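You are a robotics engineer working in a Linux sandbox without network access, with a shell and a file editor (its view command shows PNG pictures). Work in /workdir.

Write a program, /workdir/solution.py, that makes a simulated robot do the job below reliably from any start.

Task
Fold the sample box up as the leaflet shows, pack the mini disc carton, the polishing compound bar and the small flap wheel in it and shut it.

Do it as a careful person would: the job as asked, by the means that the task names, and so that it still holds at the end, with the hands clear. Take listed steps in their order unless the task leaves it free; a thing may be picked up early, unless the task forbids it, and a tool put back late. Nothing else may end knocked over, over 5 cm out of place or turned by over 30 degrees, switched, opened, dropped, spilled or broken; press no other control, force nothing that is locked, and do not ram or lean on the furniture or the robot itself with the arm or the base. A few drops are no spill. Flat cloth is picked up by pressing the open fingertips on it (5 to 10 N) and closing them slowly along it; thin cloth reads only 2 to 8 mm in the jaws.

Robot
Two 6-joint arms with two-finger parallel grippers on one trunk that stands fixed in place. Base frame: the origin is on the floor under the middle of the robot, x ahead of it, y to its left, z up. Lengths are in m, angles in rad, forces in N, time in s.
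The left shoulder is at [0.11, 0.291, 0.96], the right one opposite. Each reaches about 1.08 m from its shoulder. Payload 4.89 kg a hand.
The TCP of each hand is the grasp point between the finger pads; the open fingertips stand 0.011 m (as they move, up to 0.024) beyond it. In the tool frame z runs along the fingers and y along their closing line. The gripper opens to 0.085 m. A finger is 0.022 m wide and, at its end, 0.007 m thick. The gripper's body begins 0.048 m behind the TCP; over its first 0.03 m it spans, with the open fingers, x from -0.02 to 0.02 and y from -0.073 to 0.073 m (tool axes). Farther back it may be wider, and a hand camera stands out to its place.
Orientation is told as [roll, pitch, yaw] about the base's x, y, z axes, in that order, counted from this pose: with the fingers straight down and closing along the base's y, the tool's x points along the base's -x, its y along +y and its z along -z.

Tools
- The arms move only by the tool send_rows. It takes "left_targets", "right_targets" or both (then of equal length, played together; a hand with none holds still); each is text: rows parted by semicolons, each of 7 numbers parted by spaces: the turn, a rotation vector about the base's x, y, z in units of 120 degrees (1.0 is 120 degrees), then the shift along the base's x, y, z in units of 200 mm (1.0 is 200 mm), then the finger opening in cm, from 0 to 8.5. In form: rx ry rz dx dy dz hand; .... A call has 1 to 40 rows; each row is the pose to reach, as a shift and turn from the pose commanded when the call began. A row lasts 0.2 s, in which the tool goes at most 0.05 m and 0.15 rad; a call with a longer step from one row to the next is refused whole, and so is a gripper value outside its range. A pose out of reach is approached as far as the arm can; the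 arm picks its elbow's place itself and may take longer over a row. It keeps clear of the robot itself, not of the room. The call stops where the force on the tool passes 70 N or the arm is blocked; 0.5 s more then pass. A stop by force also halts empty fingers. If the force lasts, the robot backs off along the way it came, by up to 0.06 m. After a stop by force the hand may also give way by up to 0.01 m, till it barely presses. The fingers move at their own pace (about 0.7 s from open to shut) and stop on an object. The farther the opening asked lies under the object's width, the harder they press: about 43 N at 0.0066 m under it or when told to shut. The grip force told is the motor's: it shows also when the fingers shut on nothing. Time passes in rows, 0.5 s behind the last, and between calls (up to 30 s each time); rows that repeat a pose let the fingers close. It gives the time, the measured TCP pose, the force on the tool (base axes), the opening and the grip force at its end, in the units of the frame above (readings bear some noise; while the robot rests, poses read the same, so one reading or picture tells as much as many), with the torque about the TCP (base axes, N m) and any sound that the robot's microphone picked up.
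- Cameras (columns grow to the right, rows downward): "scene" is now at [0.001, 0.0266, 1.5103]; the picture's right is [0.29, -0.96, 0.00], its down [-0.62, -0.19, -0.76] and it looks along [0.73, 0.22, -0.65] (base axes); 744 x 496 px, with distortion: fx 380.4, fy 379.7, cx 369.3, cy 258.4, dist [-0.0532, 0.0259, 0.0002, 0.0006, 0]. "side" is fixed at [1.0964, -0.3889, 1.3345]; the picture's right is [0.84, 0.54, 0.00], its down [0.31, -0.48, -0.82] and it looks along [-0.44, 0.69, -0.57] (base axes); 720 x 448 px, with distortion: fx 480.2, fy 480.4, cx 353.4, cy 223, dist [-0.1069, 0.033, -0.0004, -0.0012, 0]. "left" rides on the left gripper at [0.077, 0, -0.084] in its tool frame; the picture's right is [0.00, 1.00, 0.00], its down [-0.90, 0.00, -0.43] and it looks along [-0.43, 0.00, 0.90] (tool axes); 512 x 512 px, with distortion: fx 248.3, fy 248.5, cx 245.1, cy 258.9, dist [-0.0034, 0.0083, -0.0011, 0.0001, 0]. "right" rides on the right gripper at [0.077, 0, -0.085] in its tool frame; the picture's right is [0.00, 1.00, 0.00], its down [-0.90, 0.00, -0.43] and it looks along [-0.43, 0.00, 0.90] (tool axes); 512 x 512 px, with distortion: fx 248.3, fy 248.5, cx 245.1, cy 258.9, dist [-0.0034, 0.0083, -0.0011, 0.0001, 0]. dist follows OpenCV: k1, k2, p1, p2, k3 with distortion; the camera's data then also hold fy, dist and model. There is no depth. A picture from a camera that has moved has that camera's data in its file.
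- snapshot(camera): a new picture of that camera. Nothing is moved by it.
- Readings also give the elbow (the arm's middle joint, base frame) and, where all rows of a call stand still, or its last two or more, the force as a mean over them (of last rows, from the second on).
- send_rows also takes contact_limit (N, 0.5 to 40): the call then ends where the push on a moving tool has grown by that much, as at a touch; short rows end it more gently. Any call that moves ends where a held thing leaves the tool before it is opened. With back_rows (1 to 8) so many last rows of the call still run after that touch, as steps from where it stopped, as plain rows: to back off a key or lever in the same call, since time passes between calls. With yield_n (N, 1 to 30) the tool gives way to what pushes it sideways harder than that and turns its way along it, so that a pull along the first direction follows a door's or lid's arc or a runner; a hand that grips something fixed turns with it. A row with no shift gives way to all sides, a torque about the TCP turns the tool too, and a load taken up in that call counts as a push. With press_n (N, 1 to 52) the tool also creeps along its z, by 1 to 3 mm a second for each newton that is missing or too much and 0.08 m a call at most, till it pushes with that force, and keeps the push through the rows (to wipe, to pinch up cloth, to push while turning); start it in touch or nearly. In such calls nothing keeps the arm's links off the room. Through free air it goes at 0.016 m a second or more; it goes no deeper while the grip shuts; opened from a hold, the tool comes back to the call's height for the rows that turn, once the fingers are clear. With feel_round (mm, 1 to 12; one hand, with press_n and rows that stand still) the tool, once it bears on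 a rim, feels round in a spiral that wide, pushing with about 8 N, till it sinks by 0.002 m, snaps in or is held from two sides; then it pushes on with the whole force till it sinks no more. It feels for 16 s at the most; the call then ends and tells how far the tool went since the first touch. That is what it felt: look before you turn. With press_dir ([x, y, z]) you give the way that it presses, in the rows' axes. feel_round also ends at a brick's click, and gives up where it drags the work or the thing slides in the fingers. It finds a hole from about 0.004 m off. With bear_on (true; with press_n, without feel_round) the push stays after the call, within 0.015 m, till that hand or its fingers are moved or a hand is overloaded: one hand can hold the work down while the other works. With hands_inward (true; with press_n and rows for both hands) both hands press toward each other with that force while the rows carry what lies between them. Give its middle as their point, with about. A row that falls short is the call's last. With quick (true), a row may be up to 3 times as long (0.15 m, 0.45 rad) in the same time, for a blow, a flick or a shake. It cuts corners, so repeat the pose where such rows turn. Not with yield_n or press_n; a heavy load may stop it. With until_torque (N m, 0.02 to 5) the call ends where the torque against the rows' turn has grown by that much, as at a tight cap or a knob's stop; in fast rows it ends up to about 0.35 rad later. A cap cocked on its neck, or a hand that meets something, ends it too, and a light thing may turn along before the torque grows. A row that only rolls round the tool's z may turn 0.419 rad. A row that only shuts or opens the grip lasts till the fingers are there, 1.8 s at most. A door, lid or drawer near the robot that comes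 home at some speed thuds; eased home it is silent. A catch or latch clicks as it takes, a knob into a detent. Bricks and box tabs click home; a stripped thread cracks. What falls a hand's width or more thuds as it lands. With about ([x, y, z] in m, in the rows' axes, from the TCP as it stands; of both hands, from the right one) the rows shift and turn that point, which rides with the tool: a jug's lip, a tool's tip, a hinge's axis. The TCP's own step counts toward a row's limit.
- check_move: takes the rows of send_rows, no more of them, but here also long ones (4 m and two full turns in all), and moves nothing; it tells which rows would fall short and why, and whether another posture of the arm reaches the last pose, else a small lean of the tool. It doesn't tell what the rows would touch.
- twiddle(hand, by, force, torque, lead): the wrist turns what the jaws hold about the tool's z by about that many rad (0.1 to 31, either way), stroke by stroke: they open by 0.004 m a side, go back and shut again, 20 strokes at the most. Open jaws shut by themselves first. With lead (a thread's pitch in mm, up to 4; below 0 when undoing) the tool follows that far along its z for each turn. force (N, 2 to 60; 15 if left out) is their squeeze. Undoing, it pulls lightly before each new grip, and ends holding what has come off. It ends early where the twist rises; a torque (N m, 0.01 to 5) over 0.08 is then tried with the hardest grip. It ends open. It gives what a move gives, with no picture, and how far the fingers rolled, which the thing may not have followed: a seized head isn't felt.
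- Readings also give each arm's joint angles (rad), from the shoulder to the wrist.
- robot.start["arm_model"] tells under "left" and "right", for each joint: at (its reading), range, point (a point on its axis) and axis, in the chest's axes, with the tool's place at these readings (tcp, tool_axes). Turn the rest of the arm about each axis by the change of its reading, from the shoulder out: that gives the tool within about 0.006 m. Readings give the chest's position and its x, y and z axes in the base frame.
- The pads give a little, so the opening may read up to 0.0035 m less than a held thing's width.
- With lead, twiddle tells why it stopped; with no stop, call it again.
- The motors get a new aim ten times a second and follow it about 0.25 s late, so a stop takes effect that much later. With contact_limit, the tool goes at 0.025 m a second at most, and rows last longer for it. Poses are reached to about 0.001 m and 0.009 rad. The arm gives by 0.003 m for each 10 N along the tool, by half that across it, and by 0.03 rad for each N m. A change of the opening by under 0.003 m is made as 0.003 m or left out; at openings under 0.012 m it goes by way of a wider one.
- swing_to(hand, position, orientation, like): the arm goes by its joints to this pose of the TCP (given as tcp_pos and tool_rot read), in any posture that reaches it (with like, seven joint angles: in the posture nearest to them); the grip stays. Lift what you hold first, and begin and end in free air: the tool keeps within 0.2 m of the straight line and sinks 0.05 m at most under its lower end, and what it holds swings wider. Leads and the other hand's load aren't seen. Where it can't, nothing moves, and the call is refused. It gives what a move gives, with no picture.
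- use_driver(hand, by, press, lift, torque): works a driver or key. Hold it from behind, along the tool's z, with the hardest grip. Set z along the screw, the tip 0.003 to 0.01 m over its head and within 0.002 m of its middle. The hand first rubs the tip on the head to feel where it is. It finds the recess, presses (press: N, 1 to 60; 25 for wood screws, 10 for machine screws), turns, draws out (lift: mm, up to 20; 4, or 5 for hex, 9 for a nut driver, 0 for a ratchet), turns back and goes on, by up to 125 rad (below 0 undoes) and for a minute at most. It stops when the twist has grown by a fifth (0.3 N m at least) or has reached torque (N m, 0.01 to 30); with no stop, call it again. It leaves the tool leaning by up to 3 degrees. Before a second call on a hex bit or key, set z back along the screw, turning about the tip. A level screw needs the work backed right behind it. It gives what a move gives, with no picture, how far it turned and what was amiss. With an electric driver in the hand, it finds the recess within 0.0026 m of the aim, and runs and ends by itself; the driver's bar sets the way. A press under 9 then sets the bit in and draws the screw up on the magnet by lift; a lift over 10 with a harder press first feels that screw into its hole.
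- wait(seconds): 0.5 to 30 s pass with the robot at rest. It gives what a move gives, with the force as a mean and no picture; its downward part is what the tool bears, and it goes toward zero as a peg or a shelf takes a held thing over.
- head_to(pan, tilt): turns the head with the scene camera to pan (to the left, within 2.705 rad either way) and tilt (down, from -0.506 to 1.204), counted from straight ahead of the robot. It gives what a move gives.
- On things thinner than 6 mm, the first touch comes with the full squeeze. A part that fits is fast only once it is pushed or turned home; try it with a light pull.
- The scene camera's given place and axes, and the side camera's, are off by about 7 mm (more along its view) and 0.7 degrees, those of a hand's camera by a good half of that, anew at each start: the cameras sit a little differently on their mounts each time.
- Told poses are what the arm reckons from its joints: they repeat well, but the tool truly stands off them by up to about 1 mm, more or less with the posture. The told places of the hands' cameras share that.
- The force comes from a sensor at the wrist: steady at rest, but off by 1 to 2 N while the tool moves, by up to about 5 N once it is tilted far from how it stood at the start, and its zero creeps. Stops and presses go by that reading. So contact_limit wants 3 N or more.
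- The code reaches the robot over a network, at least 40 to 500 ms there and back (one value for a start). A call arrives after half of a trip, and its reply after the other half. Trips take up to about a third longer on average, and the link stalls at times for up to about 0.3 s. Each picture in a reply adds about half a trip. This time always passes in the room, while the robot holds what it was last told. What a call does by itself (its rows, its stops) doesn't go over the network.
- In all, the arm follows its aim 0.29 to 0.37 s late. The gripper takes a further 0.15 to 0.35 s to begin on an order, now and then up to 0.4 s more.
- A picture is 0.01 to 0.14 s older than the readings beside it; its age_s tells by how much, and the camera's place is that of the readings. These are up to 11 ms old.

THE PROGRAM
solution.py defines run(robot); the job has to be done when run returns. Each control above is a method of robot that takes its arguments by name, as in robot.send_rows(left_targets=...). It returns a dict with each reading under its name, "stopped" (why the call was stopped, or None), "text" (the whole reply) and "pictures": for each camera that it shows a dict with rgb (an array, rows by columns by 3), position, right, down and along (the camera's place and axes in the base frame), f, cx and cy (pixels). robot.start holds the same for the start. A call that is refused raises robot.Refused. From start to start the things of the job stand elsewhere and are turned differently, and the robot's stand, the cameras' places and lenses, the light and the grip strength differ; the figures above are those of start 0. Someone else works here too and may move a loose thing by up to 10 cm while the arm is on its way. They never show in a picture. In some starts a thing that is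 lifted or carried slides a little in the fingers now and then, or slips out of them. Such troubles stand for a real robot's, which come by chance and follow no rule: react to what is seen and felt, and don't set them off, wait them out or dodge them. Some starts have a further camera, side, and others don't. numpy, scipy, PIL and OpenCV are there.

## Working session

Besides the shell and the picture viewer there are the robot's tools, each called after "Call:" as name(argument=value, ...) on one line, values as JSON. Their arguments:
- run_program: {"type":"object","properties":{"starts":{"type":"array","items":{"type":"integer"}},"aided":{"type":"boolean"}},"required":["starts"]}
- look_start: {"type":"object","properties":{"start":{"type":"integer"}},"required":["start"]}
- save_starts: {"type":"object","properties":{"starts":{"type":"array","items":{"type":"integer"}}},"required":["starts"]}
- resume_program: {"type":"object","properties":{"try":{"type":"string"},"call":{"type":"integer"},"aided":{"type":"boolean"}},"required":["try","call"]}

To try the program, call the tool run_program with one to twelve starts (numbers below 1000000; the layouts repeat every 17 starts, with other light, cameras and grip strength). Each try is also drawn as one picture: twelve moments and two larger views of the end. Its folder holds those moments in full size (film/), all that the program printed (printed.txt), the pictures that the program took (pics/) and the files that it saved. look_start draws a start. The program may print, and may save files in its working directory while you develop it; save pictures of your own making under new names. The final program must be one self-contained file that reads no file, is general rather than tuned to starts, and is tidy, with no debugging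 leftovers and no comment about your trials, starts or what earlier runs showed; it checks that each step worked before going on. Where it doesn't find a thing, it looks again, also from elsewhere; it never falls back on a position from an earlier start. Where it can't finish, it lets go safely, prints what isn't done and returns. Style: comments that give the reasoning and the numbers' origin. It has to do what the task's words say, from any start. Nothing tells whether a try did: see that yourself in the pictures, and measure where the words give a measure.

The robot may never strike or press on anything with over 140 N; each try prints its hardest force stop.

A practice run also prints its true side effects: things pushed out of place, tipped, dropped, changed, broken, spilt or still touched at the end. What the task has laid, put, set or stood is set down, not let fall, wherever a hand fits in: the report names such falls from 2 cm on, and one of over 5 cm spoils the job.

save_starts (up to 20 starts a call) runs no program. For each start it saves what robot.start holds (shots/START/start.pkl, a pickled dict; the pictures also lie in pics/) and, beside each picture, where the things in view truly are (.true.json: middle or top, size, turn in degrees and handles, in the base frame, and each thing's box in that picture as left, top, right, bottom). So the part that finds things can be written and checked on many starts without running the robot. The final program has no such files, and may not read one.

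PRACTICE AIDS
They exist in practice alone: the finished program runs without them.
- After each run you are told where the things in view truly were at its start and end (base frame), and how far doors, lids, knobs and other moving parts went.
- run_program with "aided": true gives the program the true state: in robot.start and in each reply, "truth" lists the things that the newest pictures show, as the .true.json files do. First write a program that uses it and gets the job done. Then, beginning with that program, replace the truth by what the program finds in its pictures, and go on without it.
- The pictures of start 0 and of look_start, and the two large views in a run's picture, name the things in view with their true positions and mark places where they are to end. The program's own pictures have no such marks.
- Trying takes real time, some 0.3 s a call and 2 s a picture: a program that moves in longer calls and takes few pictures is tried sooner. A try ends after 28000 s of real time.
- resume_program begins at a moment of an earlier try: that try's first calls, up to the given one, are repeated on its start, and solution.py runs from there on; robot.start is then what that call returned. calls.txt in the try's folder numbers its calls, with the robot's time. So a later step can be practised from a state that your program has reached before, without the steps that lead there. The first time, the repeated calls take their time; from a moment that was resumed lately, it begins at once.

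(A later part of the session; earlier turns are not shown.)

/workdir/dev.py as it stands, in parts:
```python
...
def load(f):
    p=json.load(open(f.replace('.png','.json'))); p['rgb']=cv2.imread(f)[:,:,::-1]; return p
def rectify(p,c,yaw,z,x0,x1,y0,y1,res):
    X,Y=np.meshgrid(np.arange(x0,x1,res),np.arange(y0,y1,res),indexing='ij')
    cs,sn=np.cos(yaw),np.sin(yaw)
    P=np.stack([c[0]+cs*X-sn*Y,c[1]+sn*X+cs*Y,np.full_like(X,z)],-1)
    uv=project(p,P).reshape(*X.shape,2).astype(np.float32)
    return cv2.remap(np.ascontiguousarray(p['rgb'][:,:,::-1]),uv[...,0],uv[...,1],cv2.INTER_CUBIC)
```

Call:
run_program(starts=[13], aided=true)

```text
start 13: the program ran to its end; ended at 171 s after 48 calls; force stops 0; side effects: sample box is still touched; picture: runs/011_start13/film.png
truly, at the start (base frame, m): sample box middle [0.73, -0.069, 0.741], turned -3.0 degrees; mini disc carton middle [0.683, -0.404, 0.75], turned 58.0 degrees; sample box inside top [0.73, -0.067, 0.743], turned -3.0 degrees; polishing compound bar middle [0.845, -0.463, 0.75], turned -105.0 degrees; small flap wheel middle [0.89, -0.325, 0.75], turned -159.0 degrees; sample box left back ear middle [0.619, 0.048, 0.741], turned to 0.0 degrees (shut 90.0, open 0.0); sample box left lid wing middle [0.635, 0.159, 0.741], turned to 0.0 degrees (shut 90.0, open 0.0); sample box back wall middle [0.736, 0.043, 0.741], turned to -0.0 degrees (shut 90.0, open 0.0); sample box lid middle [0.741, 0.15, 0.741], turned to 0.0 degrees (shut 90.0, open 0.0); sample box left side middle [0.613, -0.063, 0.741], turned to 0.0 degrees (shut 90.0, open 0.0); sample box right back ear middle [0.853, 0.037, 0.741], turned to 0.0 degrees (shut 90.0, open 0.0); sample box lid flap middle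 [0.747, 0.252, 0.741], turned to 0.0 degrees (shut 90.0, open 0.0); sample box right lid wing middle [0.848, 0.148, 0.741], turned to 0.0 degrees (shut 90.0, open 0.0); sample box left front ear middle [0.608, -0.176, 0.741], turned to -0.0 degrees (shut 90.0, open 0.0); sample box right side middle [0.847, -0.075, 0.741], turned to 0.0 degrees (shut 90.0, open 0.0); sample box front wall middle [0.725, -0.181, 0.741], turned to -0.0 degrees (shut 90.0, open 0.0)
truly, at the end (base frame, m): sample box middle [0.712, -0.013, 0.741], turned -4.0 degrees; mini disc carton middle [0.683, -0.404, 0.75], turned 58.0 degrees; sample box inside top [0.712, -0.012, 0.743], turned -4.0 degrees; polishing compound bar middle [0.845, -0.463, 0.75], turned -105.0 degrees; small flap wheel middle [0.89, -0.325, 0.75], turned -159.0 degrees; sample box left side middle [0.613, -0.007, 0.766], turned to 72.7 degrees (shut 90.0, open 0.0); sample box left back ear middle [0.646, 0.075, 0.774], turned to 89.2 degrees (shut 90.0, open 0.0); sample box front wall middle [0.704, -0.125, 0.742], turned to 0.1 degrees (shut 90.0, open 0.0); sample box right side middle [0.811, -0.02, 0.766], turned to 71.3 degrees (shut 90.0, open 0.0); sample box wall top middle [0.702, -0.154, 0.742], turned to -0.0 degrees (shut 90.0, open 0.0); sample box left front ear middle [0.598, -0.117, 0.764], turned to -14.6 degrees (shut 90.0, open 0.0); sample box right back ear middle [0.79, 0.066, 0.775], turned to 87.5 degrees (shut 90.0, open 0.0); sample box back wall middle [0.719, 0.099, 0.741], turned to 0.1 degrees (shut 90.0, open 0.0); sample box right front ear middle [0.803, -0.132, 0.766], turned to 0.1 degrees (shut 90.0, open 0.0); sample box inner wall middle [0.7, -0.182, 0.742], turned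 to -0.0 degrees (shut 90.0, open 0.0); sample box left lid wing middle [0.62, 0.216, 0.742], turned to 0.1 degrees (shut 90.0, open 0.0)
truly, parts that move: sample box left back ear turns from 90 (shut) to 0 (open) degrees: 0 at the start, 0 to 150.2 on the way, 89.2 at the end; sample box left lid wing turns from 90 (shut) to 0 (open) degrees: 0 at the start, 0 to 0.1 on the way, 0.1 at the end; sample box back wall turns from 90 (shut) to 0 (open) degrees: -0 at the start, -0 to 0.1 on the way, 0.1 at the end; sample box lid turns from 90 (shut) to 0 (open) degrees: 0 at the start, -0.1 to 0 on the way, -0.1 at the end; sample box left side turns from 90 (shut) to 0 (open) degrees: 0 at the start, 0 to 121.3 on the way, 72.7 at the end; sample box right back ear turns from 90 (shut) to 0 (open) degrees: 0 at the start, 0 to 148.2 on the way, 87.5 at the end; sample box lid flap turns from 90 (shut) to 0 (open) degrees: 0 at the start, 0 to 0 on the way, 0 at the end; sample box right lid wing turns from 90 (shut) to 0 (open) degrees: 0 at the start, 0 to 0.1 on the way, 0.1 at the end
#4 press e [ 0.3 -0.4  1.4] F [-1.1 -1.8  5. ] [0.73, -0.069]  -3.0 tilt 0  
#5 drag e [-0.3  0.2  1. ] F [ 1.  -2.3  3.7] [0.706, -0.011]  -2.0 tilt 0  
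#14 lift r=45.4 z0=-1.2 e [-3.4 -0.2  1.6] F [-10.5   1.3   5.4] [0.708, -0.011]  -2.0 tilt 0 ls=48 
#15 let go e [ 0.5 -0.2 -0.3] F [0.3 0.  0.1] [0.709, -0.011]  -2.0 tilt 0 ls=20 
#17 over e [-1.1 -1.5 -0.2] F [-5.7 -1.9  1.4] [0.716, -0.014]  -4.0 tilt 0 lfe=-37 ls=121 
#19 rest e [0. 0. 0.] F [-0.2 -0.2  0.2] [0.716, -0.014]  -4.0 tilt 0 lfe=-19 ls=76 
SHORT left hand  row 8 (row 8: joint 3 at its end (1 is at the shoulder); short by 0.016 m and 0.0 rad)
#26 lift r=45.5 z0=-0.4 e [2.1 0.4 2. ] F [9.3 1.1 4.5] [0.714, -0.013]  -4.0 tilt 0 lfe=-17 ls=75 rs=50 
SHORT left hand  row 3 (row 3: joint 3 at its end (1 is at the shoulder); short by 0.008 m and 0.0 rad)
#27 let go e [0. 0. 0.] F [0.  0.  0.5] [0.714, -0.013]  -4.0 tilt 0 lfe=-17 ls=75 rs=21 
#29 over e [0.7 0.6 0.9] F [3.4 0.2 1.1] [0.711, -0.012]  -4.0 tilt 0 lfe=-16 ls=74 rs=128 
#31 rest e [0. 0. 0.] F [ 0.2 -0.3  0. ] [0.711, -0.012]  -4.0 tilt 0 lfe=-16 ls=74 rs=76 
SHORT left hand  row 2 (row 2: joint 3 at its end (1 is at the shoulder); short by 0.026 m and 0.0 rad)
SHORT left hand  row 4 (row 4: joint 3 at its end (1 is at the shoulder); short by 0.012 m and 0.0 rad)
#35 ear e [0.  0.  0.1] F [0.2 0.2 0.8] [0.711, -0.012]  -4.0 tilt 0 lfe=-16 ls=74 rs=76 
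#37 rest e [-0.3  0.4 -0.7] F [-0.1 -0.2 -0.3] [0.711, -0.014]  -4.0 tilt 0 lfe=-15 ls=73 rs=76 
#40 ear e [-0.3 -0.1 -0. ] F [-0.4  0.9  0.6] [0.711, -0.014]  -4.0 tilt 0 lfe=-15 ls=73 rbe=148 rs=72 
#42 rest e [-0.3  0.3 -0.4] F [-0.2 -0.1  0. ] [0.711, -0.014]  -4.0 tilt 0 lfe=-15 ls=73 rbe=88 rs=71 
#45 ear e [-0.1  0.1  0.1] F [0.4 0.9 0.3] [0.712, -0.013]  -4.0 tilt 0 lbe=150 lfe=-15 ls=73 rbe=88 rs=71 
#47 rest e [-0.8  0.4 -0.5] F [ 0.2 -0.1 -0.5] [0.712, -0.013]  -4.0 tilt 0 lbe=89 lfe=-15 ls=73 rbe=88 rs=71
```

```bash
cd /workdir; ls; cat lib.py; cat fold.py; cat solution.py
```

```text
__pycache__
cam.py
dev.py
fold.py
kin.py
lib.py
montage.py
pics
runs
shots
solution.py
start0
v
import numpy as np, cv2, pickle, json
from scipy.spatial.transform import Rotation as Rot, Slerp
R0=np.diag([-1.,1.,-1.])
def rpy2R(r): return Rot.from_euler('xyz',r).as_matrix()@R0
def R2rpy(R): return Rot.from_matrix(R@R0).as_euler('xyz')
def rx(a): return Rot.from_rotvec([a,0,0]).as_matrix()
def ry(a): return Rot.from_rotvec([0,a,0]).as_matrix()
def rz(a): return Rot.from_rotvec([0,0,a]).as_matrix()
D=np.radians
def ang(A,B): return np.linalg.norm(Rot.from_matrix(A@B.T).as_rotvec())
class Bot:
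    def __init__(s,robot):
        s.r=robot; s.last=robot.start; s.p={}; s.R={}; s.g={}
        for h in('left','right'):
            s.sync(h); s.g[h]=min(0.085,s.last[h+'_grip_width'])
    def sync(s,h):
        s.p[h]=np.array(s.last[h+'_tcp_pos']); s.R[h]=rpy2R(s.last[h+'_tool_rot'])
    def rows(s,h,poses):
        out=[]
        for p,R,g in poses:
            rv=Rot.from_matrix(R@s.R[h].T).as_rotvec()/D(120); d=(p-s.p[h])/0.2
            out.append(' '.join('%.5f'%v for v in (*rv,*d))+' %.3f'%(g*100))
        return '; '.join(out)
    def line(s,a,b,step=0.04,astep=0.13,n=None):
        p0,Ra,g0=a; p1,Rb,g1=b
        if n is None: n=int(max(1,np.ceil(np.linalg.norm(p1-p0)/step),np.ceil(ang(Ra,Rb)/astep)))
        rv=Rot.from_matrix(Rb@Ra.T).as_rotvec()
        return [(p0+(p1-p0)*k/n,Rot.from_rotvec(rv*k/n).as_matrix()@Ra,g1) for k in range(1,n+1)]
    def cur(s,h): return (s.p[h],s.R[h],s.g[h])
    def play(s,paths,**kw):
        n=max(len(v) for v in paths.values())
        paths={h:v+[v[-1]]*(n-len(v)) for h,v in paths.items()}
        for i in range(0,n,40):
            a={h+'_targets':s.rows(h,v[i:i+40]) for h,v in paths.items()}
            s.last=s.r.send_rows(**a,**kw)
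            for h,v in paths.items():
                s.p[h],s.R[h],s.g[h]=v[min(i+39,n-1)]
            short=[k for k in s.last if 'out of reach' in k]
            if short:
                print('SHORT',short[0][:10],s.last[short[0]])
                for h in paths: s.sync(h)
                break
            if s.last['stopped']:
                'as was asked' in s.last['stopped'] or print('STOPPED',s.last['stopped'][:150])
                for h in paths: s.sync(h)
                break
        return s.last
    def path(s,h,wps,step=0.04,astep=0.13):
        a=s.cur(h); out=[]
        for w in wps:
            b=(np.array(w[0],float) if w[0] is not None else a[0], w[1] if len(w)>1 and w[1] is not None else a[1], w[2] if len(w)>2 and w[2] is not None else a[2])
            out+=s.line(a,b,step,astep); a=b
        return out
    def go(s,h,*wps,step=0.04,astep=0.13,**kw):
        return s.play({h:s.path(h,wps,step,astep)},**kw)
    def snap(s,cam):
        r=s.r.snapshot(camera=cam); s.lastsnap=r
        return r['pictures'][cam]
    def show(s,h,tag=''):
        l=s.last
        print(tag,h,'t',l['t'],'p',l[h+'_tcp_pos'],'err',np.round((np.array(l[h+'_tcp_pos'])-s.p[h])*1000,1),'aerr',round(ang(rpy2R(l[h+'_tool_rot']),s.R[h]),3),'F',l[h+'_contact_force'],'w',l[h+'_grip_width'],'gf',l[h+'_gripper_force'],l['stopped'])

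PIV={'left lid wing':(-87,219.2),'right lid wing':(87,219.2),'lid':(0,137.7),'lid flap':(0,300.5),'back wall':(0,86.5),'left side':(-91.5,0),'right side':(91.5,0),'front wall':(0,-86.5),'wall top':(0,-137.7),'inner wall':(0,-144.3),'left back ear':(-117.7,83),'right back ear':(117.7,83),'left front ear':(-117.7,-83),'right front ear':(117.7,-83)}
def truth(r): return {t['name'].replace('sample box ',''):t for t in r.get('truth',[])}
def angles(r): return {n:t['now'] for n,t in truth(r).items() if 'now' in t}
def short(r):
    T=truth(r); b=T.get('sample box',{})
    return str(b.get('centre'))+' yaw %s tilt %s '%(b.get('yaw'),b.get('tilt'))+' '.join('%s=%.0f'%(''.join(w[0] for w in n.split()) if n!='lid' else 'lid',a) for n,a in sorted(angles(r).items()) if abs(a)>0.5)
def flatpose(r):
    T=truth(r); A=[(0,0)];B=[T['sample box']['centre'][:2]]
    for n,v in PIV.items():
        if n in T and all(abs(x)<1 for x in angles(r).values()) or n in T and n in('back wall','left side','right side','front wall'):
            A.append(np.array(v)/1000);B.append(T[n]['pivot'][:2])
    A=np.array(A);B=np.array(B);a=A-A.mean(0);bb=B-B.mean(0)
    y=np.arctan2((a[:,0]*bb[:,1]-a[:,1]*bb[:,0]).sum(),(a*bb).sum())
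    c=B.mean(0)-rz(y)[:2,:2]@A.mean(0)
    return np.r_[c,0.74],y
def reach(g): return 0.011+np.sqrt(0.0575**2-(g/2-0.0055)**2)-0.044
import numpy as np
from lib import *
import kin
L,Rr='left','right'
def orient(cam,lx=0,ly=0):
    up=np.array([np.tan(D(lx)),np.tan(D(ly)),1.]); up/=np.linalg.norm(up)
    ax=np.cross([0,0,1.],up); s=np.linalg.norm(ax)
    T=Rot.from_rotvec(ax/s*np.arcsin(s)).as_matrix() if s>1e-9 else np.eye(3)
    return T@rz(D(cam-180))@R0
def V(*a): return np.array(a,float)
class Job(Bot):
    def __init__(s,robot):
        super().__init__(robot); s.verbose=True
    def frame(s,c,yaw): s.c=np.array(c,float); s.yaw=yaw; s.B=rz(yaw)
    def locate(s):
        T=truth(s.last); A=[];Bp=[]
        for n,v in PIV.items():
            if n in T and n in('back wall','left side','right side','front wall'): A.append(v);Bp.append(T[n]['pivot'][:2])
        A.append((0,0));Bp.append(T['sample box']['centre'][:2])
        A=np.array(A)/1000;Bp=np.array(Bp);a=A-A.mean(0);bb=Bp-Bp.mean(0)
        y=np.arctan2((a[:,0]*bb[:,1]-a[:,1]*bb[:,0]).sum(),(a*bb).sum())
        s.frame(np.r_[Bp.mean(0)-rz(y)[:2,:2]@A.mean(0),0.74],y)
    def W(s,v): return s.c+s.B@np.asarray(v,float)/1000
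    def tip(s,v,O,g=0.0,side=0,back=0):
        R=s.B@O
        return (s.W(v)-R@np.array([0,side*g/2,reach(g)-back/1000]),R,g)
    def ball(s,v,O): return s.tip(v,O,back=12.5)
    def where(s,h):
        return s.B.T@(s.p[h]+s.R[h][:,2]*reach(s.g[h])-s.c)*1000
    def rep(s,h,tag):
        print('#%d'%getattr(s,'calls',0),tag,'e',np.round(s.B.T@(np.array(s.last[h+'_tcp_pos'])-s.p[h])*1000,1),'F',np.round(s.B.T@s.last[h+'_contact_force'],1),short(s.last).replace(' yaw',' ').replace(', 0.741]',']'),[l for l in s.last['text'].split('\n') if 'sound' in l or 'heard' in l or 'click' in l] or '')
    def up(s,h,z=150):
        s.go(h,(s.p[h]+V(0,0,max(0.02,z/1000-s.where(h)[2]/1000)),)); s.sync(h)
    def park(s,h):
        s.up(h)
        y=0.33 if h==L else -0.33
        s.go(h,((0.5,y+(s.c[1] if h==L else 0)*0.7,1.0),R0))
    def hold(s,h,x,y,O,n=30):
        s.go(h,s.tip((x,y,150),O),s.tip((x,y,18),O))
        s.go(h,s.tip((x,y,-5),O),contact_limit=5,step=0.002)
        s.last=s.r.send_rows(**{h+'_targets':';'.join(['0 0 0 0 0 0 0']*10)},press_n=n,bear_on=True,press_dir=[0,0,-1]); s.sync(h)
    def lift(s,h,H,u,w,O,push=10,to=55,free=False):
        H=V(*H,0);u=V(*u,0); Z=V(0,0,1)
        P=lambda r,z: s.tip(H+u*(r+6.5)+Z*z,O)
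        s.go(h,P(w+6,120),P(w+6,9))
        if free: s.go(h,P(w+6,-1),step=0.005)
        else: s.go(h,P(w+6,-5),contact_limit=3,step=0.001)
        z0=s.where(h)[2]-0.2
        s.go(h,P(w-12,z0),contact_limit=push,step=0.001); 
        r=(s.where(h)-H)@u-6.5-push*0.3
        s.go(h,*[P(r*np.cos(D(a)),z0+r*np.sin(D(a))) for a in range(0,to+1,5)],step=0.01); s.rep(h,'lift r=%.1f z0=%.1f'%(r,z0))
        s.go(h,P(r*np.cos(D(to))+12,r*np.sin(D(to))+8),P(w+10,r*np.sin(D(to))+8),step=0.015); s.rep(h,'let go')
    def arc(s,H,u,r,a,O):
        H=V(*H,1.4);u=V(*u,0); Z=V(0,0,1); a=D(a)
        v=H+(u*np.cos(a)+Z*np.sin(a))*r+(u*np.sin(a)-Z*np.cos(a))*14.4
        v[2]=max(v[2],12.5+2+11*abs(O[2,0]))
        return s.ball(v,O)
    def over(s,h,H,u,w,O,a0,a1,dwell=10):
        r=w-9
        p0=s.arc(H,u,w+8,a0,O)
        s.go(h,(p0[0]+s.B@V(*u,0)*0.005,),*[s.arc(H,u,r,a,O) for a in list(np.arange(a0+15,a1,6))+[a1]],step=0.012)
        s.last=s.r.wait(seconds=dwell); s.rep(h,'over')
        s.go(h,*[s.arc(H,u,r,a,O) for a in np.arange(a1,74,-10)],step=0.015)
        s.up(h,110); s.rep(h,'rest')
    def ear(s,h,sx,sy,O,lean=13,to=150,dwell=8):
        # hinge axis k, ear's flat direction d, inward normal n
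        k=V(sx*np.sin(D(lean)),0,np.cos(D(lean))); d=V(0,sy,0); n=V(-sx*np.cos(D(lean)),0,np.sin(D(lean)))
        H=V(sx*91.5,sy*83,1.4)
        def P(a,r=42,off=14.4,up=0):
            a=D(a); v=H+(d*np.cos(a)+n*np.sin(a))*r+(d*np.sin(a)-n*np.cos(a))*off
            v=v+k*(30+up-v[2])/k[2]
            return s.ball(v,O)
        s.go(h,P(0,off=32,up=80),P(0,off=32))
        s.go(h,*[P(a) for a in range(0,to+1,10)],step=0.012)
        s.last=s.r.wait(seconds=dwell); s.rep(h,'ear')
        s.go(h,*[P(a) for a in range(to,69,-10)],step=0.015)
        s.go(h,P(70,up=80)); s.rep(h,'rest')
class Count:
    def __init__(s,r): s.r=r; s.start=r.start; s.Refused=r.Refused; s.job=None
    def __getattr__(s,n):
        f=getattr(s.r,n)
        def g(**k):
            s.job.calls=getattr(s.job,'calls',0)+1
            return f(**k)
        return g
def make(robot):
    c=Count(robot); j=Job(c); c.job=j; return j
import sys; sys.path.insert(0,'/workdir')
from fold import *
def run(robot):
    j=make(robot); j.snap('side'); j.last=j.lastsnap; j.locate()
    # drag
    O=orient(180)
    j.go(L,j.tip((0,70,100),O,0.085),j.tip((0,70,10),O,0.085))
    j.go(L,j.tip((0,70,-3),O,0.085),contact_limit=4,step=0.001)
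    z=j.where(L)[2]-1.5
    j.go(L,j.tip((0,70,z),O,0.085)); j.rep(L,'press')
    j.frame((0.578+0.103,0.06,0.74),0.0)
    j.go(L,j.tip((0,70,z),O,0.085),step=0.01,astep=0.03); j.rep(L,'drag')
    j.up(L); j.snap('side'); j.last=j.lastsnap; j.locate()
    j.hold(Rr,0,-10,orient(235,-20,-30)); j.locate()
    j.lift(L,(-91.5,35),(-1,0),51.5,orient(90),free=True)
    j.over(L,(-91.5,35),(-1,0),51.5,orient(90),15,136)
    j.locate()
    j.lift(L,(91.5,0),(1,0),51.5,orient(90))
    j.over(L,(91.5,0),(1,0),51.5,orient(90),15,136)
    j.snap('side'); j.last=j.lastsnap; j.locate()
    j.ear(L,1,-1,orient(90))
    j.ear(L,1,1,orient(90))
    j.ear(L,-1,1,orient(90))
    j.snap('side')
```

```bash
cd /workdir; cat kin.py; cat cam.py; cat dev.py; ls runs; ls runs/011* | head -30; cat shots/13/pics/000_scene.true.json | head -c 3000
```

```text
import numpy as np
from lib import *
BASE={'left':np.array([0.06,0.42,0.96]),'right':np.array([0.06,-0.42,0.96])}
A2,A3,D4,D5,D6=0.425,0.3922,0.1333,0.0997,0.142
def ik(h,p,R):
    """returns dict: stretch (m left), points, q6"""
    s=1 if h=='left' else -1
    z=R[:,2]; w=p-D6*z-0.1*z*0; w=p-(D6+0.0996)*z if False else p-0.242*z
    v=w-BASE[h]; r=np.hypot(v[0],v[1]); a=np.arctan2(v[1],v[0])+s*np.arcsin(min(1,D4/r))
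    e=np.array([np.cos(a),np.sin(a),0]); n=np.array([-np.sin(a),np.cos(a),0])
    k=np.cross(z,n); k/=np.linalg.norm(k)   # wrist1 -> wrist2
    w1=w-D5*k
    d=w1-BASE[h]; u,zz=d@e,d[2]; L=np.hypot(u,zz)
    Lc=min(L,A2+A3-1e-6)
    b=np.arctan2(zz,u)+np.arccos((A2**2+Lc**2-A3**2)/(2*A2*Lc))
    el=BASE[h]+A2*(np.cos(b)*e+np.array([0,0,np.sin(b)]))
    q6=np.arctan2(-R[:,0]@np.cross(z,k),-R[:,0]@k)
    return dict(slack=A2+A3-L,w2=w,w1=w1,f=w1+s*D4*n,el=el,n=s*n,k=k,q6=q6,sh=BASE[h])
def capsules(h,p,R,g=0):
    j=ik(h,p,R); z=R[:,2]; x=R[:,0]; y=R[:,1]; n=j['n']
    wy=0.055+0.15*g
    C=[(p+z*0.012,p-z*0.02,0.014+g/2),(p-z*0.065+y*wy,p-z*0.065-y*wy,0.016),(p-z*0.03,p-z*0.07,0.025+g/2),
       (p-z*0.09,j['w2']-z*0.02,0.042),(p-z*0.095+x*0.078,p-z*0.095-x*0.045,0.026),
       (j['w2'],j['w1'],0.045),(j['w1']-n*0.02,j['f']+n*0.02,0.046),(j['f'],j['el'],0.045),
       (j['el']+n*0.02,j['el']-n*0.16,0.062),(j['el']-n*0.137,j['sh']-n*0.137,0.056)]
    return C,j
NAMES='tip knuckle link body cam w2 w1 fore elbow upper'.split()
def segd(a,b,c,d):
    t=np.linspace(0,1,12)[:,None]; P=a+(b-a)*t; v=d-c
    s=np.clip((P-c)@v/(v@v),0,1)[:,None]
    return np.linalg.norm(P-c-s*v,axis=1).min()
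def clearance(l,r):
    CL,_=capsules('left',*l); CR,_=capsules('right',*r)
    return min((segd(a,b,c,d)-r1-r2,NAMES[i],NAMES[j]) for i,(a,b,r1) in enumerate(CL) for j,(c,d,r2) in enumerate(CR))
if __name__=='__main__':
    for h,p,r,q,el in [('left',[0.5376,0.4616,1.0468],[-0.002,0,0.004],-0.368,[0.044,0.4059,1.3851]),('right',[0.5558,-0.0731,1.0278],[0.002,0,0],0.386,[0.1601,-0.3721,1.37]),('left',[0.8779,-0.1586,0.9991],[-0.003,-0.613,-0.002],0.468,[0.4059,0.197,1.067]),('left',[0.8793,-0.07,1.0003],[0,-0.607,-0.002],0.387,[0.3741,0.256,1.1951])]:
        j=ik(h,np.array(p),rpy2R(r)); print(j['slack'],j['q6'],q,j['el'],el,j['w2'],j['w1'])
    import pickle
    m=pickle.load(open('shots/0/start.pkl','rb'))['arm_model']
    for h in m:
        P=np.array(m[h]['point']);A=np.array(m[h]['axis'])
        def dist(i,j):
            c=np.cross(A[i],A[j]); d=P[j]-P[i]
            return abs(d@c)/np.linalg.norm(c) if np.linalg.norm(c)>0.1 else np.linalg.norm(np.cross(d,A[i]))
        print(dist(1,3),dist(3,4),dist(4,6),(P[6]-P[0])@A[1],m[h]['tcp'][2]-P[5][2])
import numpy as np, cv2
def Kd(p):
    K=np.array([[p['f'],0,p['cx']],[0,p.get('fy',p['f']),p['cy']],[0,0,1.]])
    return K,np.array(p.get('dist',[0]*5),float)
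def axes(p): return np.array([p['right'],p['down'],p['along']],float)
def project(p,X):
    K,d=Kd(p); X=np.asarray(X,float).reshape(-1,3)
    C=(X-np.asarray(p['position']))@axes(p).T
    return cv2.projectPoints(C,np.zeros(3),np.zeros(3),K,d)[0].reshape(-1,2)
def rays(p,uv):
    K,d=Kd(p); uv=np.asarray(uv,float).reshape(-1,1,2)
    n=cv2.undistortPoints(uv,K,d).reshape(-1,2)
    return np.c_[n,np.ones(len(n))]@axes(p)
def onplane(p,uv,z):
    r=rays(p,uv); o=np.asarray(p['position'])
    return o+r*((z-o[2])/r[:,2])[:,None]
import json,cv2,numpy as np,glob
from cam import *
def load(f):
    p=json.load(open(f.replace('.png','.json'))); p['rgb']=cv2.imread(f)[:,:,::-1]; return p
def rectify(p,c,yaw,z,x0,x1,y0,y1,res):
    X,Y=np.meshgrid(np.arange(x0,x1,res),np.arange(y0,y1,res),indexing='ij')
    cs,sn=np.cos(yaw),np.sin(yaw)
    P=np.stack([c[0]+cs*X-sn*Y,c[1]+sn*X+cs*Y,np.full_like(X,z)],-1)
    uv=project(p,P).reshape(*X.shape,2).astype(np.float32)
    return cv2.remap(np.ascontiguousarray(p['rgb'][:,:,::-1]),uv[...,0],uv[...,1],cv2.INTER_CUBIC)
002_start3
003_start3
004_start13
005_start13
006_start13
007_start13
008_start13
009_start13
010_start13
011_start13
calls.txt
film
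film.png
pics
printed.txt
solution.py
{"time_s": 0.0, "things": [{"name": "sample box", "centre": [0.73, -0.069, 0.741], "size": [0.183, 0.173, 0.003], "yaw": -3.0, "tilt": 0, "foot_top_z": [0.74, 0.743], "box": [260, 239, 336, 301]}, {"name": "mini disc carton", "centre": [0.683, -0.404, 0.75], "size": [0.055, 0.055, 0.02], "yaw": 58.0, "tilt": 0, "foot_top_z": [0.74, 0.76], "box": [410, 239, 433, 260]}, {"name": "sample box inside", "top": [0.73, -0.067, 0.743], "size": [0.156, 0.136], "yaw": -3.0}, {"name": "polishing compound bar", "centre": [0.845, -0.463, 0.75], "size": [0.085, 0.036, 0.02], "yaw": -105.0, "tilt": 0, "foot_top_z": [0.74, 0.76], "box": [404, 203, 434, 216]}, {"name": "small flap wheel", "centre": [0.89, -0.325, 0.75], "size": [0.05, 0.05, 0.02], "yaw": -159.0, "tilt": 0, "foot_top_z": [0.74, 0.76], "box": [362, 202, 378, 217]}, {"name": "sample box left back ear", "centre": [0.619, 0.048, 0.741], "handles": [[0.63, 0.07, 0.741]], "moves": "turns", "axis": [1.0, -0.05, 0.0], "pivot": [0.617, 0.02, 0.741], "now": 0.0, "shut_open": [90.0, 0.0], "box": [244, 301, 269, 320]}, {"name": "sample box left lid wing", "centre": [0.635, 0.159, 0.741], "handles": [[0.62, 0.171, 0.741]], "moves": "turns", "axis": [0.05, 1.0, 0.0], "pivot": [0.655, 0.154, 0.741], "now": 0.0, "shut_open": [90.0, 0.0], "box": [177, 303, 242, 331]}, {"name": "sample box back wall", "centre": [0.736, 0.043, 0.741], "moves": "turns", "axis": [1.0, -0.05, 0.0], "pivot": [0.735, 0.017, 0.741], "now": -0.0, "shut_open": [90.0, 0.0], "box": [241, 250, 266, 305]}, {"name": "sample box lid", "centre": [0.741, 0.15, 0.741], "moves": "turns", "axis": [1.0, -0.05, 0.0], "pivot": [0.737, 0.068, 0.741], "now": 0.0, "shut_open": [90.0, 0.0], "box": [175, 255, 244, 319]}, {"name": "sample box left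 side", "centre": [0.613, -0.063, 0.741], "moves": "turns", "axis": [0.05, 1.0, 0.0], "pivot": [0.639, -0.065, 0.741], "now": 0.0, "shut_open": [90.0, 0.0], "box": [267, 287, 339, 318]}, {"name": "sample box right back ear", "centre": [0.853, 0.037, 0.741], "handles": [[0.85, 0.059, 0.741]], "moves": "turns", "axis": [1.0, -0.05, 0.0], "pivot": [0.852, 0.008, 0.741], "now": 0.0, "shut_open": [90.0, 0.0], "box": [239, 238, 261, 253]}, {"name": "sample box lid flap", "centre": [0.747, 0.252, 0.741], "handles": [[0.747, 0.266, 0.741]], "moves": "turns", "axis": [1.0, -0.05, 0.0], "pivot": [0.746, 0.231, 0.741], "now": 0.0, "shut_open": [90.0, 0.0], "box": [156, 268, 179, 317]}, {"name": "sample box right lid wing", "centre": [0.848, 0.148, 0.741], "handles": [[0.864, 0.159, 0.741]], "moves": "turns", "axis": [-0.05, -1.0, 0.0], "pivot": [0.828, 0.145, 0.741], "now": 0.0, "shut_open": [90.0, 0.0], "box": [182, 247, 239, 265]}, {"name": "sample box left front ear", "centre": [0.608, -0.176, 0.741], "handles": [[0.617, -0.199, 0.741]], "moves": "turns", "axis": [-1.0, 0.05, 0.0], "pivot": [0.609, -0.146, 0.741], "now": -0.0, "shut_open": [90.0, 0.0], "box": [335, 282, 362, 301]}, {"name": "sample box right side", "centre": [
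```

View /workdir/runs/011_start13/film.png

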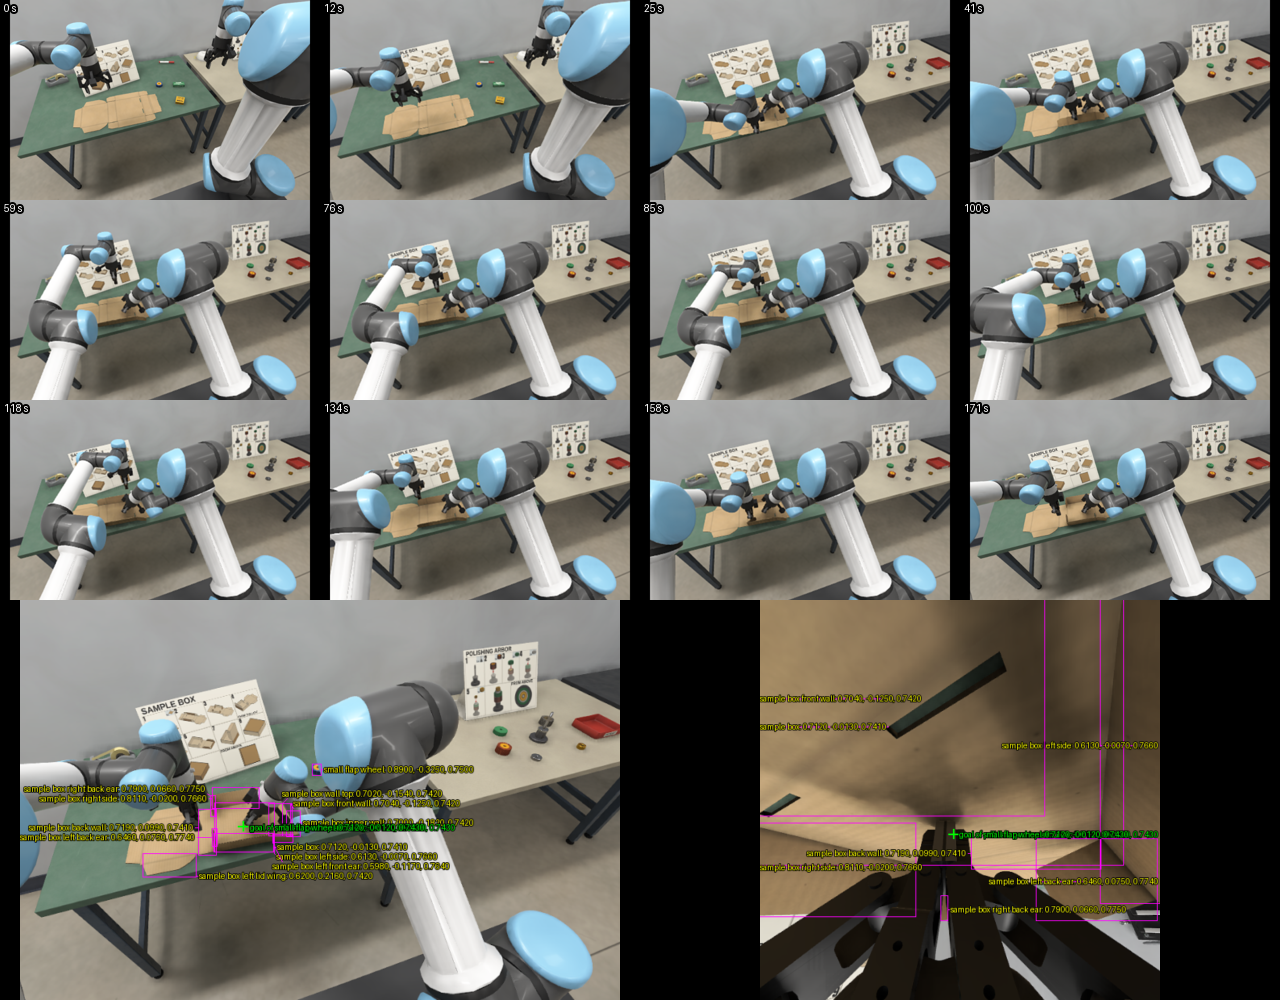

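```bash
cd /workdir; ls v | head -50; cat runs/011_start13/printed.txt | cut -c1-260; cat runs/011_start13/calls.txt | cut -c1-100 | head -20
```

```text
a.png
b.png
#4 press e [ 0.3 -0.4  1.4] F [-1.1 -1.8  5. ] [0.73, -0.069]  -3.0 tilt 0  
#5 drag e [-0.3  0.2  1. ] F [ 1.  -2.3  3.7] [0.706, -0.011]  -2.0 tilt 0  
#14 lift r=45.4 z0=-1.2 e [-3.4 -0.2  1.6] F [-10.5   1.3   5.4] [0.708, -0.011]  -2.0 tilt 0 ls=48 
#15 let go e [ 0.5 -0.2 -0.3] F [0.3 0.  0.1] [0.709, -0.011]  -2.0 tilt 0 ls=20 
#17 over e [-1.1 -1.5 -0.2] F [-5.7 -1.9  1.4] [0.716, -0.014]  -4.0 tilt 0 lfe=-37 ls=121 
#19 rest e [0. 0. 0.] F [-0.2 -0.2  0.2] [0.716, -0.014]  -4.0 tilt 0 lfe=-19 ls=76 
SHORT left hand  row 8 (row 8: joint 3 at its end (1 is at the shoulder); short by 0.016 m and 0.0 rad)
#26 lift r=45.5 z0=-0.4 e [2.1 0.4 2. ] F [9.3 1.1 4.5] [0.714, -0.013]  -4.0 tilt 0 lfe=-17 ls=75 rs=50 
SHORT left hand  row 3 (row 3: joint 3 at its end (1 is at the shoulder); short by 0.008 m and 0.0 rad)
#27 let go e [0. 0. 0.] F [0.  0.  0.5] [0.714, -0.013]  -4.0 tilt 0 lfe=-17 ls=75 rs=21 
#29 over e [0.7 0.6 0.9] F [3.4 0.2 1.1] [0.711, -0.012]  -4.0 tilt 0 lfe=-16 ls=74 rs=128 
#31 rest e [0. 0. 0.] F [ 0.2 -0.3  0. ] [0.711, -0.012]  -4.0 tilt 0 lfe=-16 ls=74 rs=76 
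SHORT left hand  row 2 (row 2: joint 3 at its end (1 is at the shoulder); short by 0.026 m and 0.0 rad)
SHORT left hand  row 4 (row 4: joint 3 at its end (1 is at the shoulder); short by 0.012 m and 0.0 rad)
#35 ear e [0.  0.  0.1] F [0.2 0.2 0.8] [0.711, -0.012]  -4.0 tilt 0 lfe=-16 ls=74 rs=76 
#37 rest e [-0.3  0.4 -0.7] F [-0.1 -0.2 -0.3] [0.711, -0.014]  -4.0 tilt 0 lfe=-15 ls=73 rs=76 
#40 ear e [-0.3 -0.1 -0. ] F [-0.4  0.9  0.6] [0.711, -0.014]  -4.0 tilt 0 lfe=-15 ls=73 rbe=148 rs=72 
#42 rest e [-0.3  0.3 -0.4] F [-0.2 -0.1  0. ] [0.711, -0.014]  -4.0 tilt 0 lfe=-15 ls=73 rbe=88 rs=71 
#45 ear e [-0.1  0.1  0.1] F [0.4 0.9 0.3] [0.712, -0.013]  -4.0 tilt 0 lbe=150 lfe=-15 ls=73 rbe=88 rs=71 
#47 rest e [-0.8  0.4 -0.5] F [ 0.2 -0.1 -0.5] [0.712, -0.013]  -4.0 tilt 0 lbe=89 lfe=-15 ls=73 rbe=88 rs=71 
1 0.1 s snapshot
2 2.6 s send_rows
3 5.6 s send_rows
4 6.6 s send_rows
5 10.2 s send_rows
6 11.8 s send_rows
7 12.0 s snapshot
8 16.4 s send_rows
9 18.7 s send_rows
10 21.5 s send_rows
11 25.5 s send_rows
12 26.9 s send_rows
13 30.6 s send_rows
14 33.8 s send_rows
15 35.4 s send_rows
16 41.0 s send_rows
17 51.6 s wait
18 53.9 s send_rows
19 56.2 s send_rows
20 58.6 s send_rows
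```

```bash
cd /workdir; cat > tview.py <<'E'
import pickle,json,cv2,numpy as np
from dev import *
ims=[]
for n in range(17):
    p=load(f'shots/{n}/pics/000_scene.png')
    im=rectify(p,(0,0),0,0.74,0.2,1.5,-0.9,1.1,0.005)[::-1,::-1].copy()
    cv2.putText(im,str(n),(5,20),0,0.7,(0,0,255),2)
    for y in(-0.42,0,0.42): cv2.circle(im,(int((1.1-y)/0.005),255),3,(255,0,0),-1)
    ims.append(im)
ims.append(ims[0]*0)
cv2.imwrite('v/a.png',np.vstack([np.hstack(ims[i:i+3]) for i in range(0,18,3)]))
E
python3 tview.py
```

```text
(no output)
```

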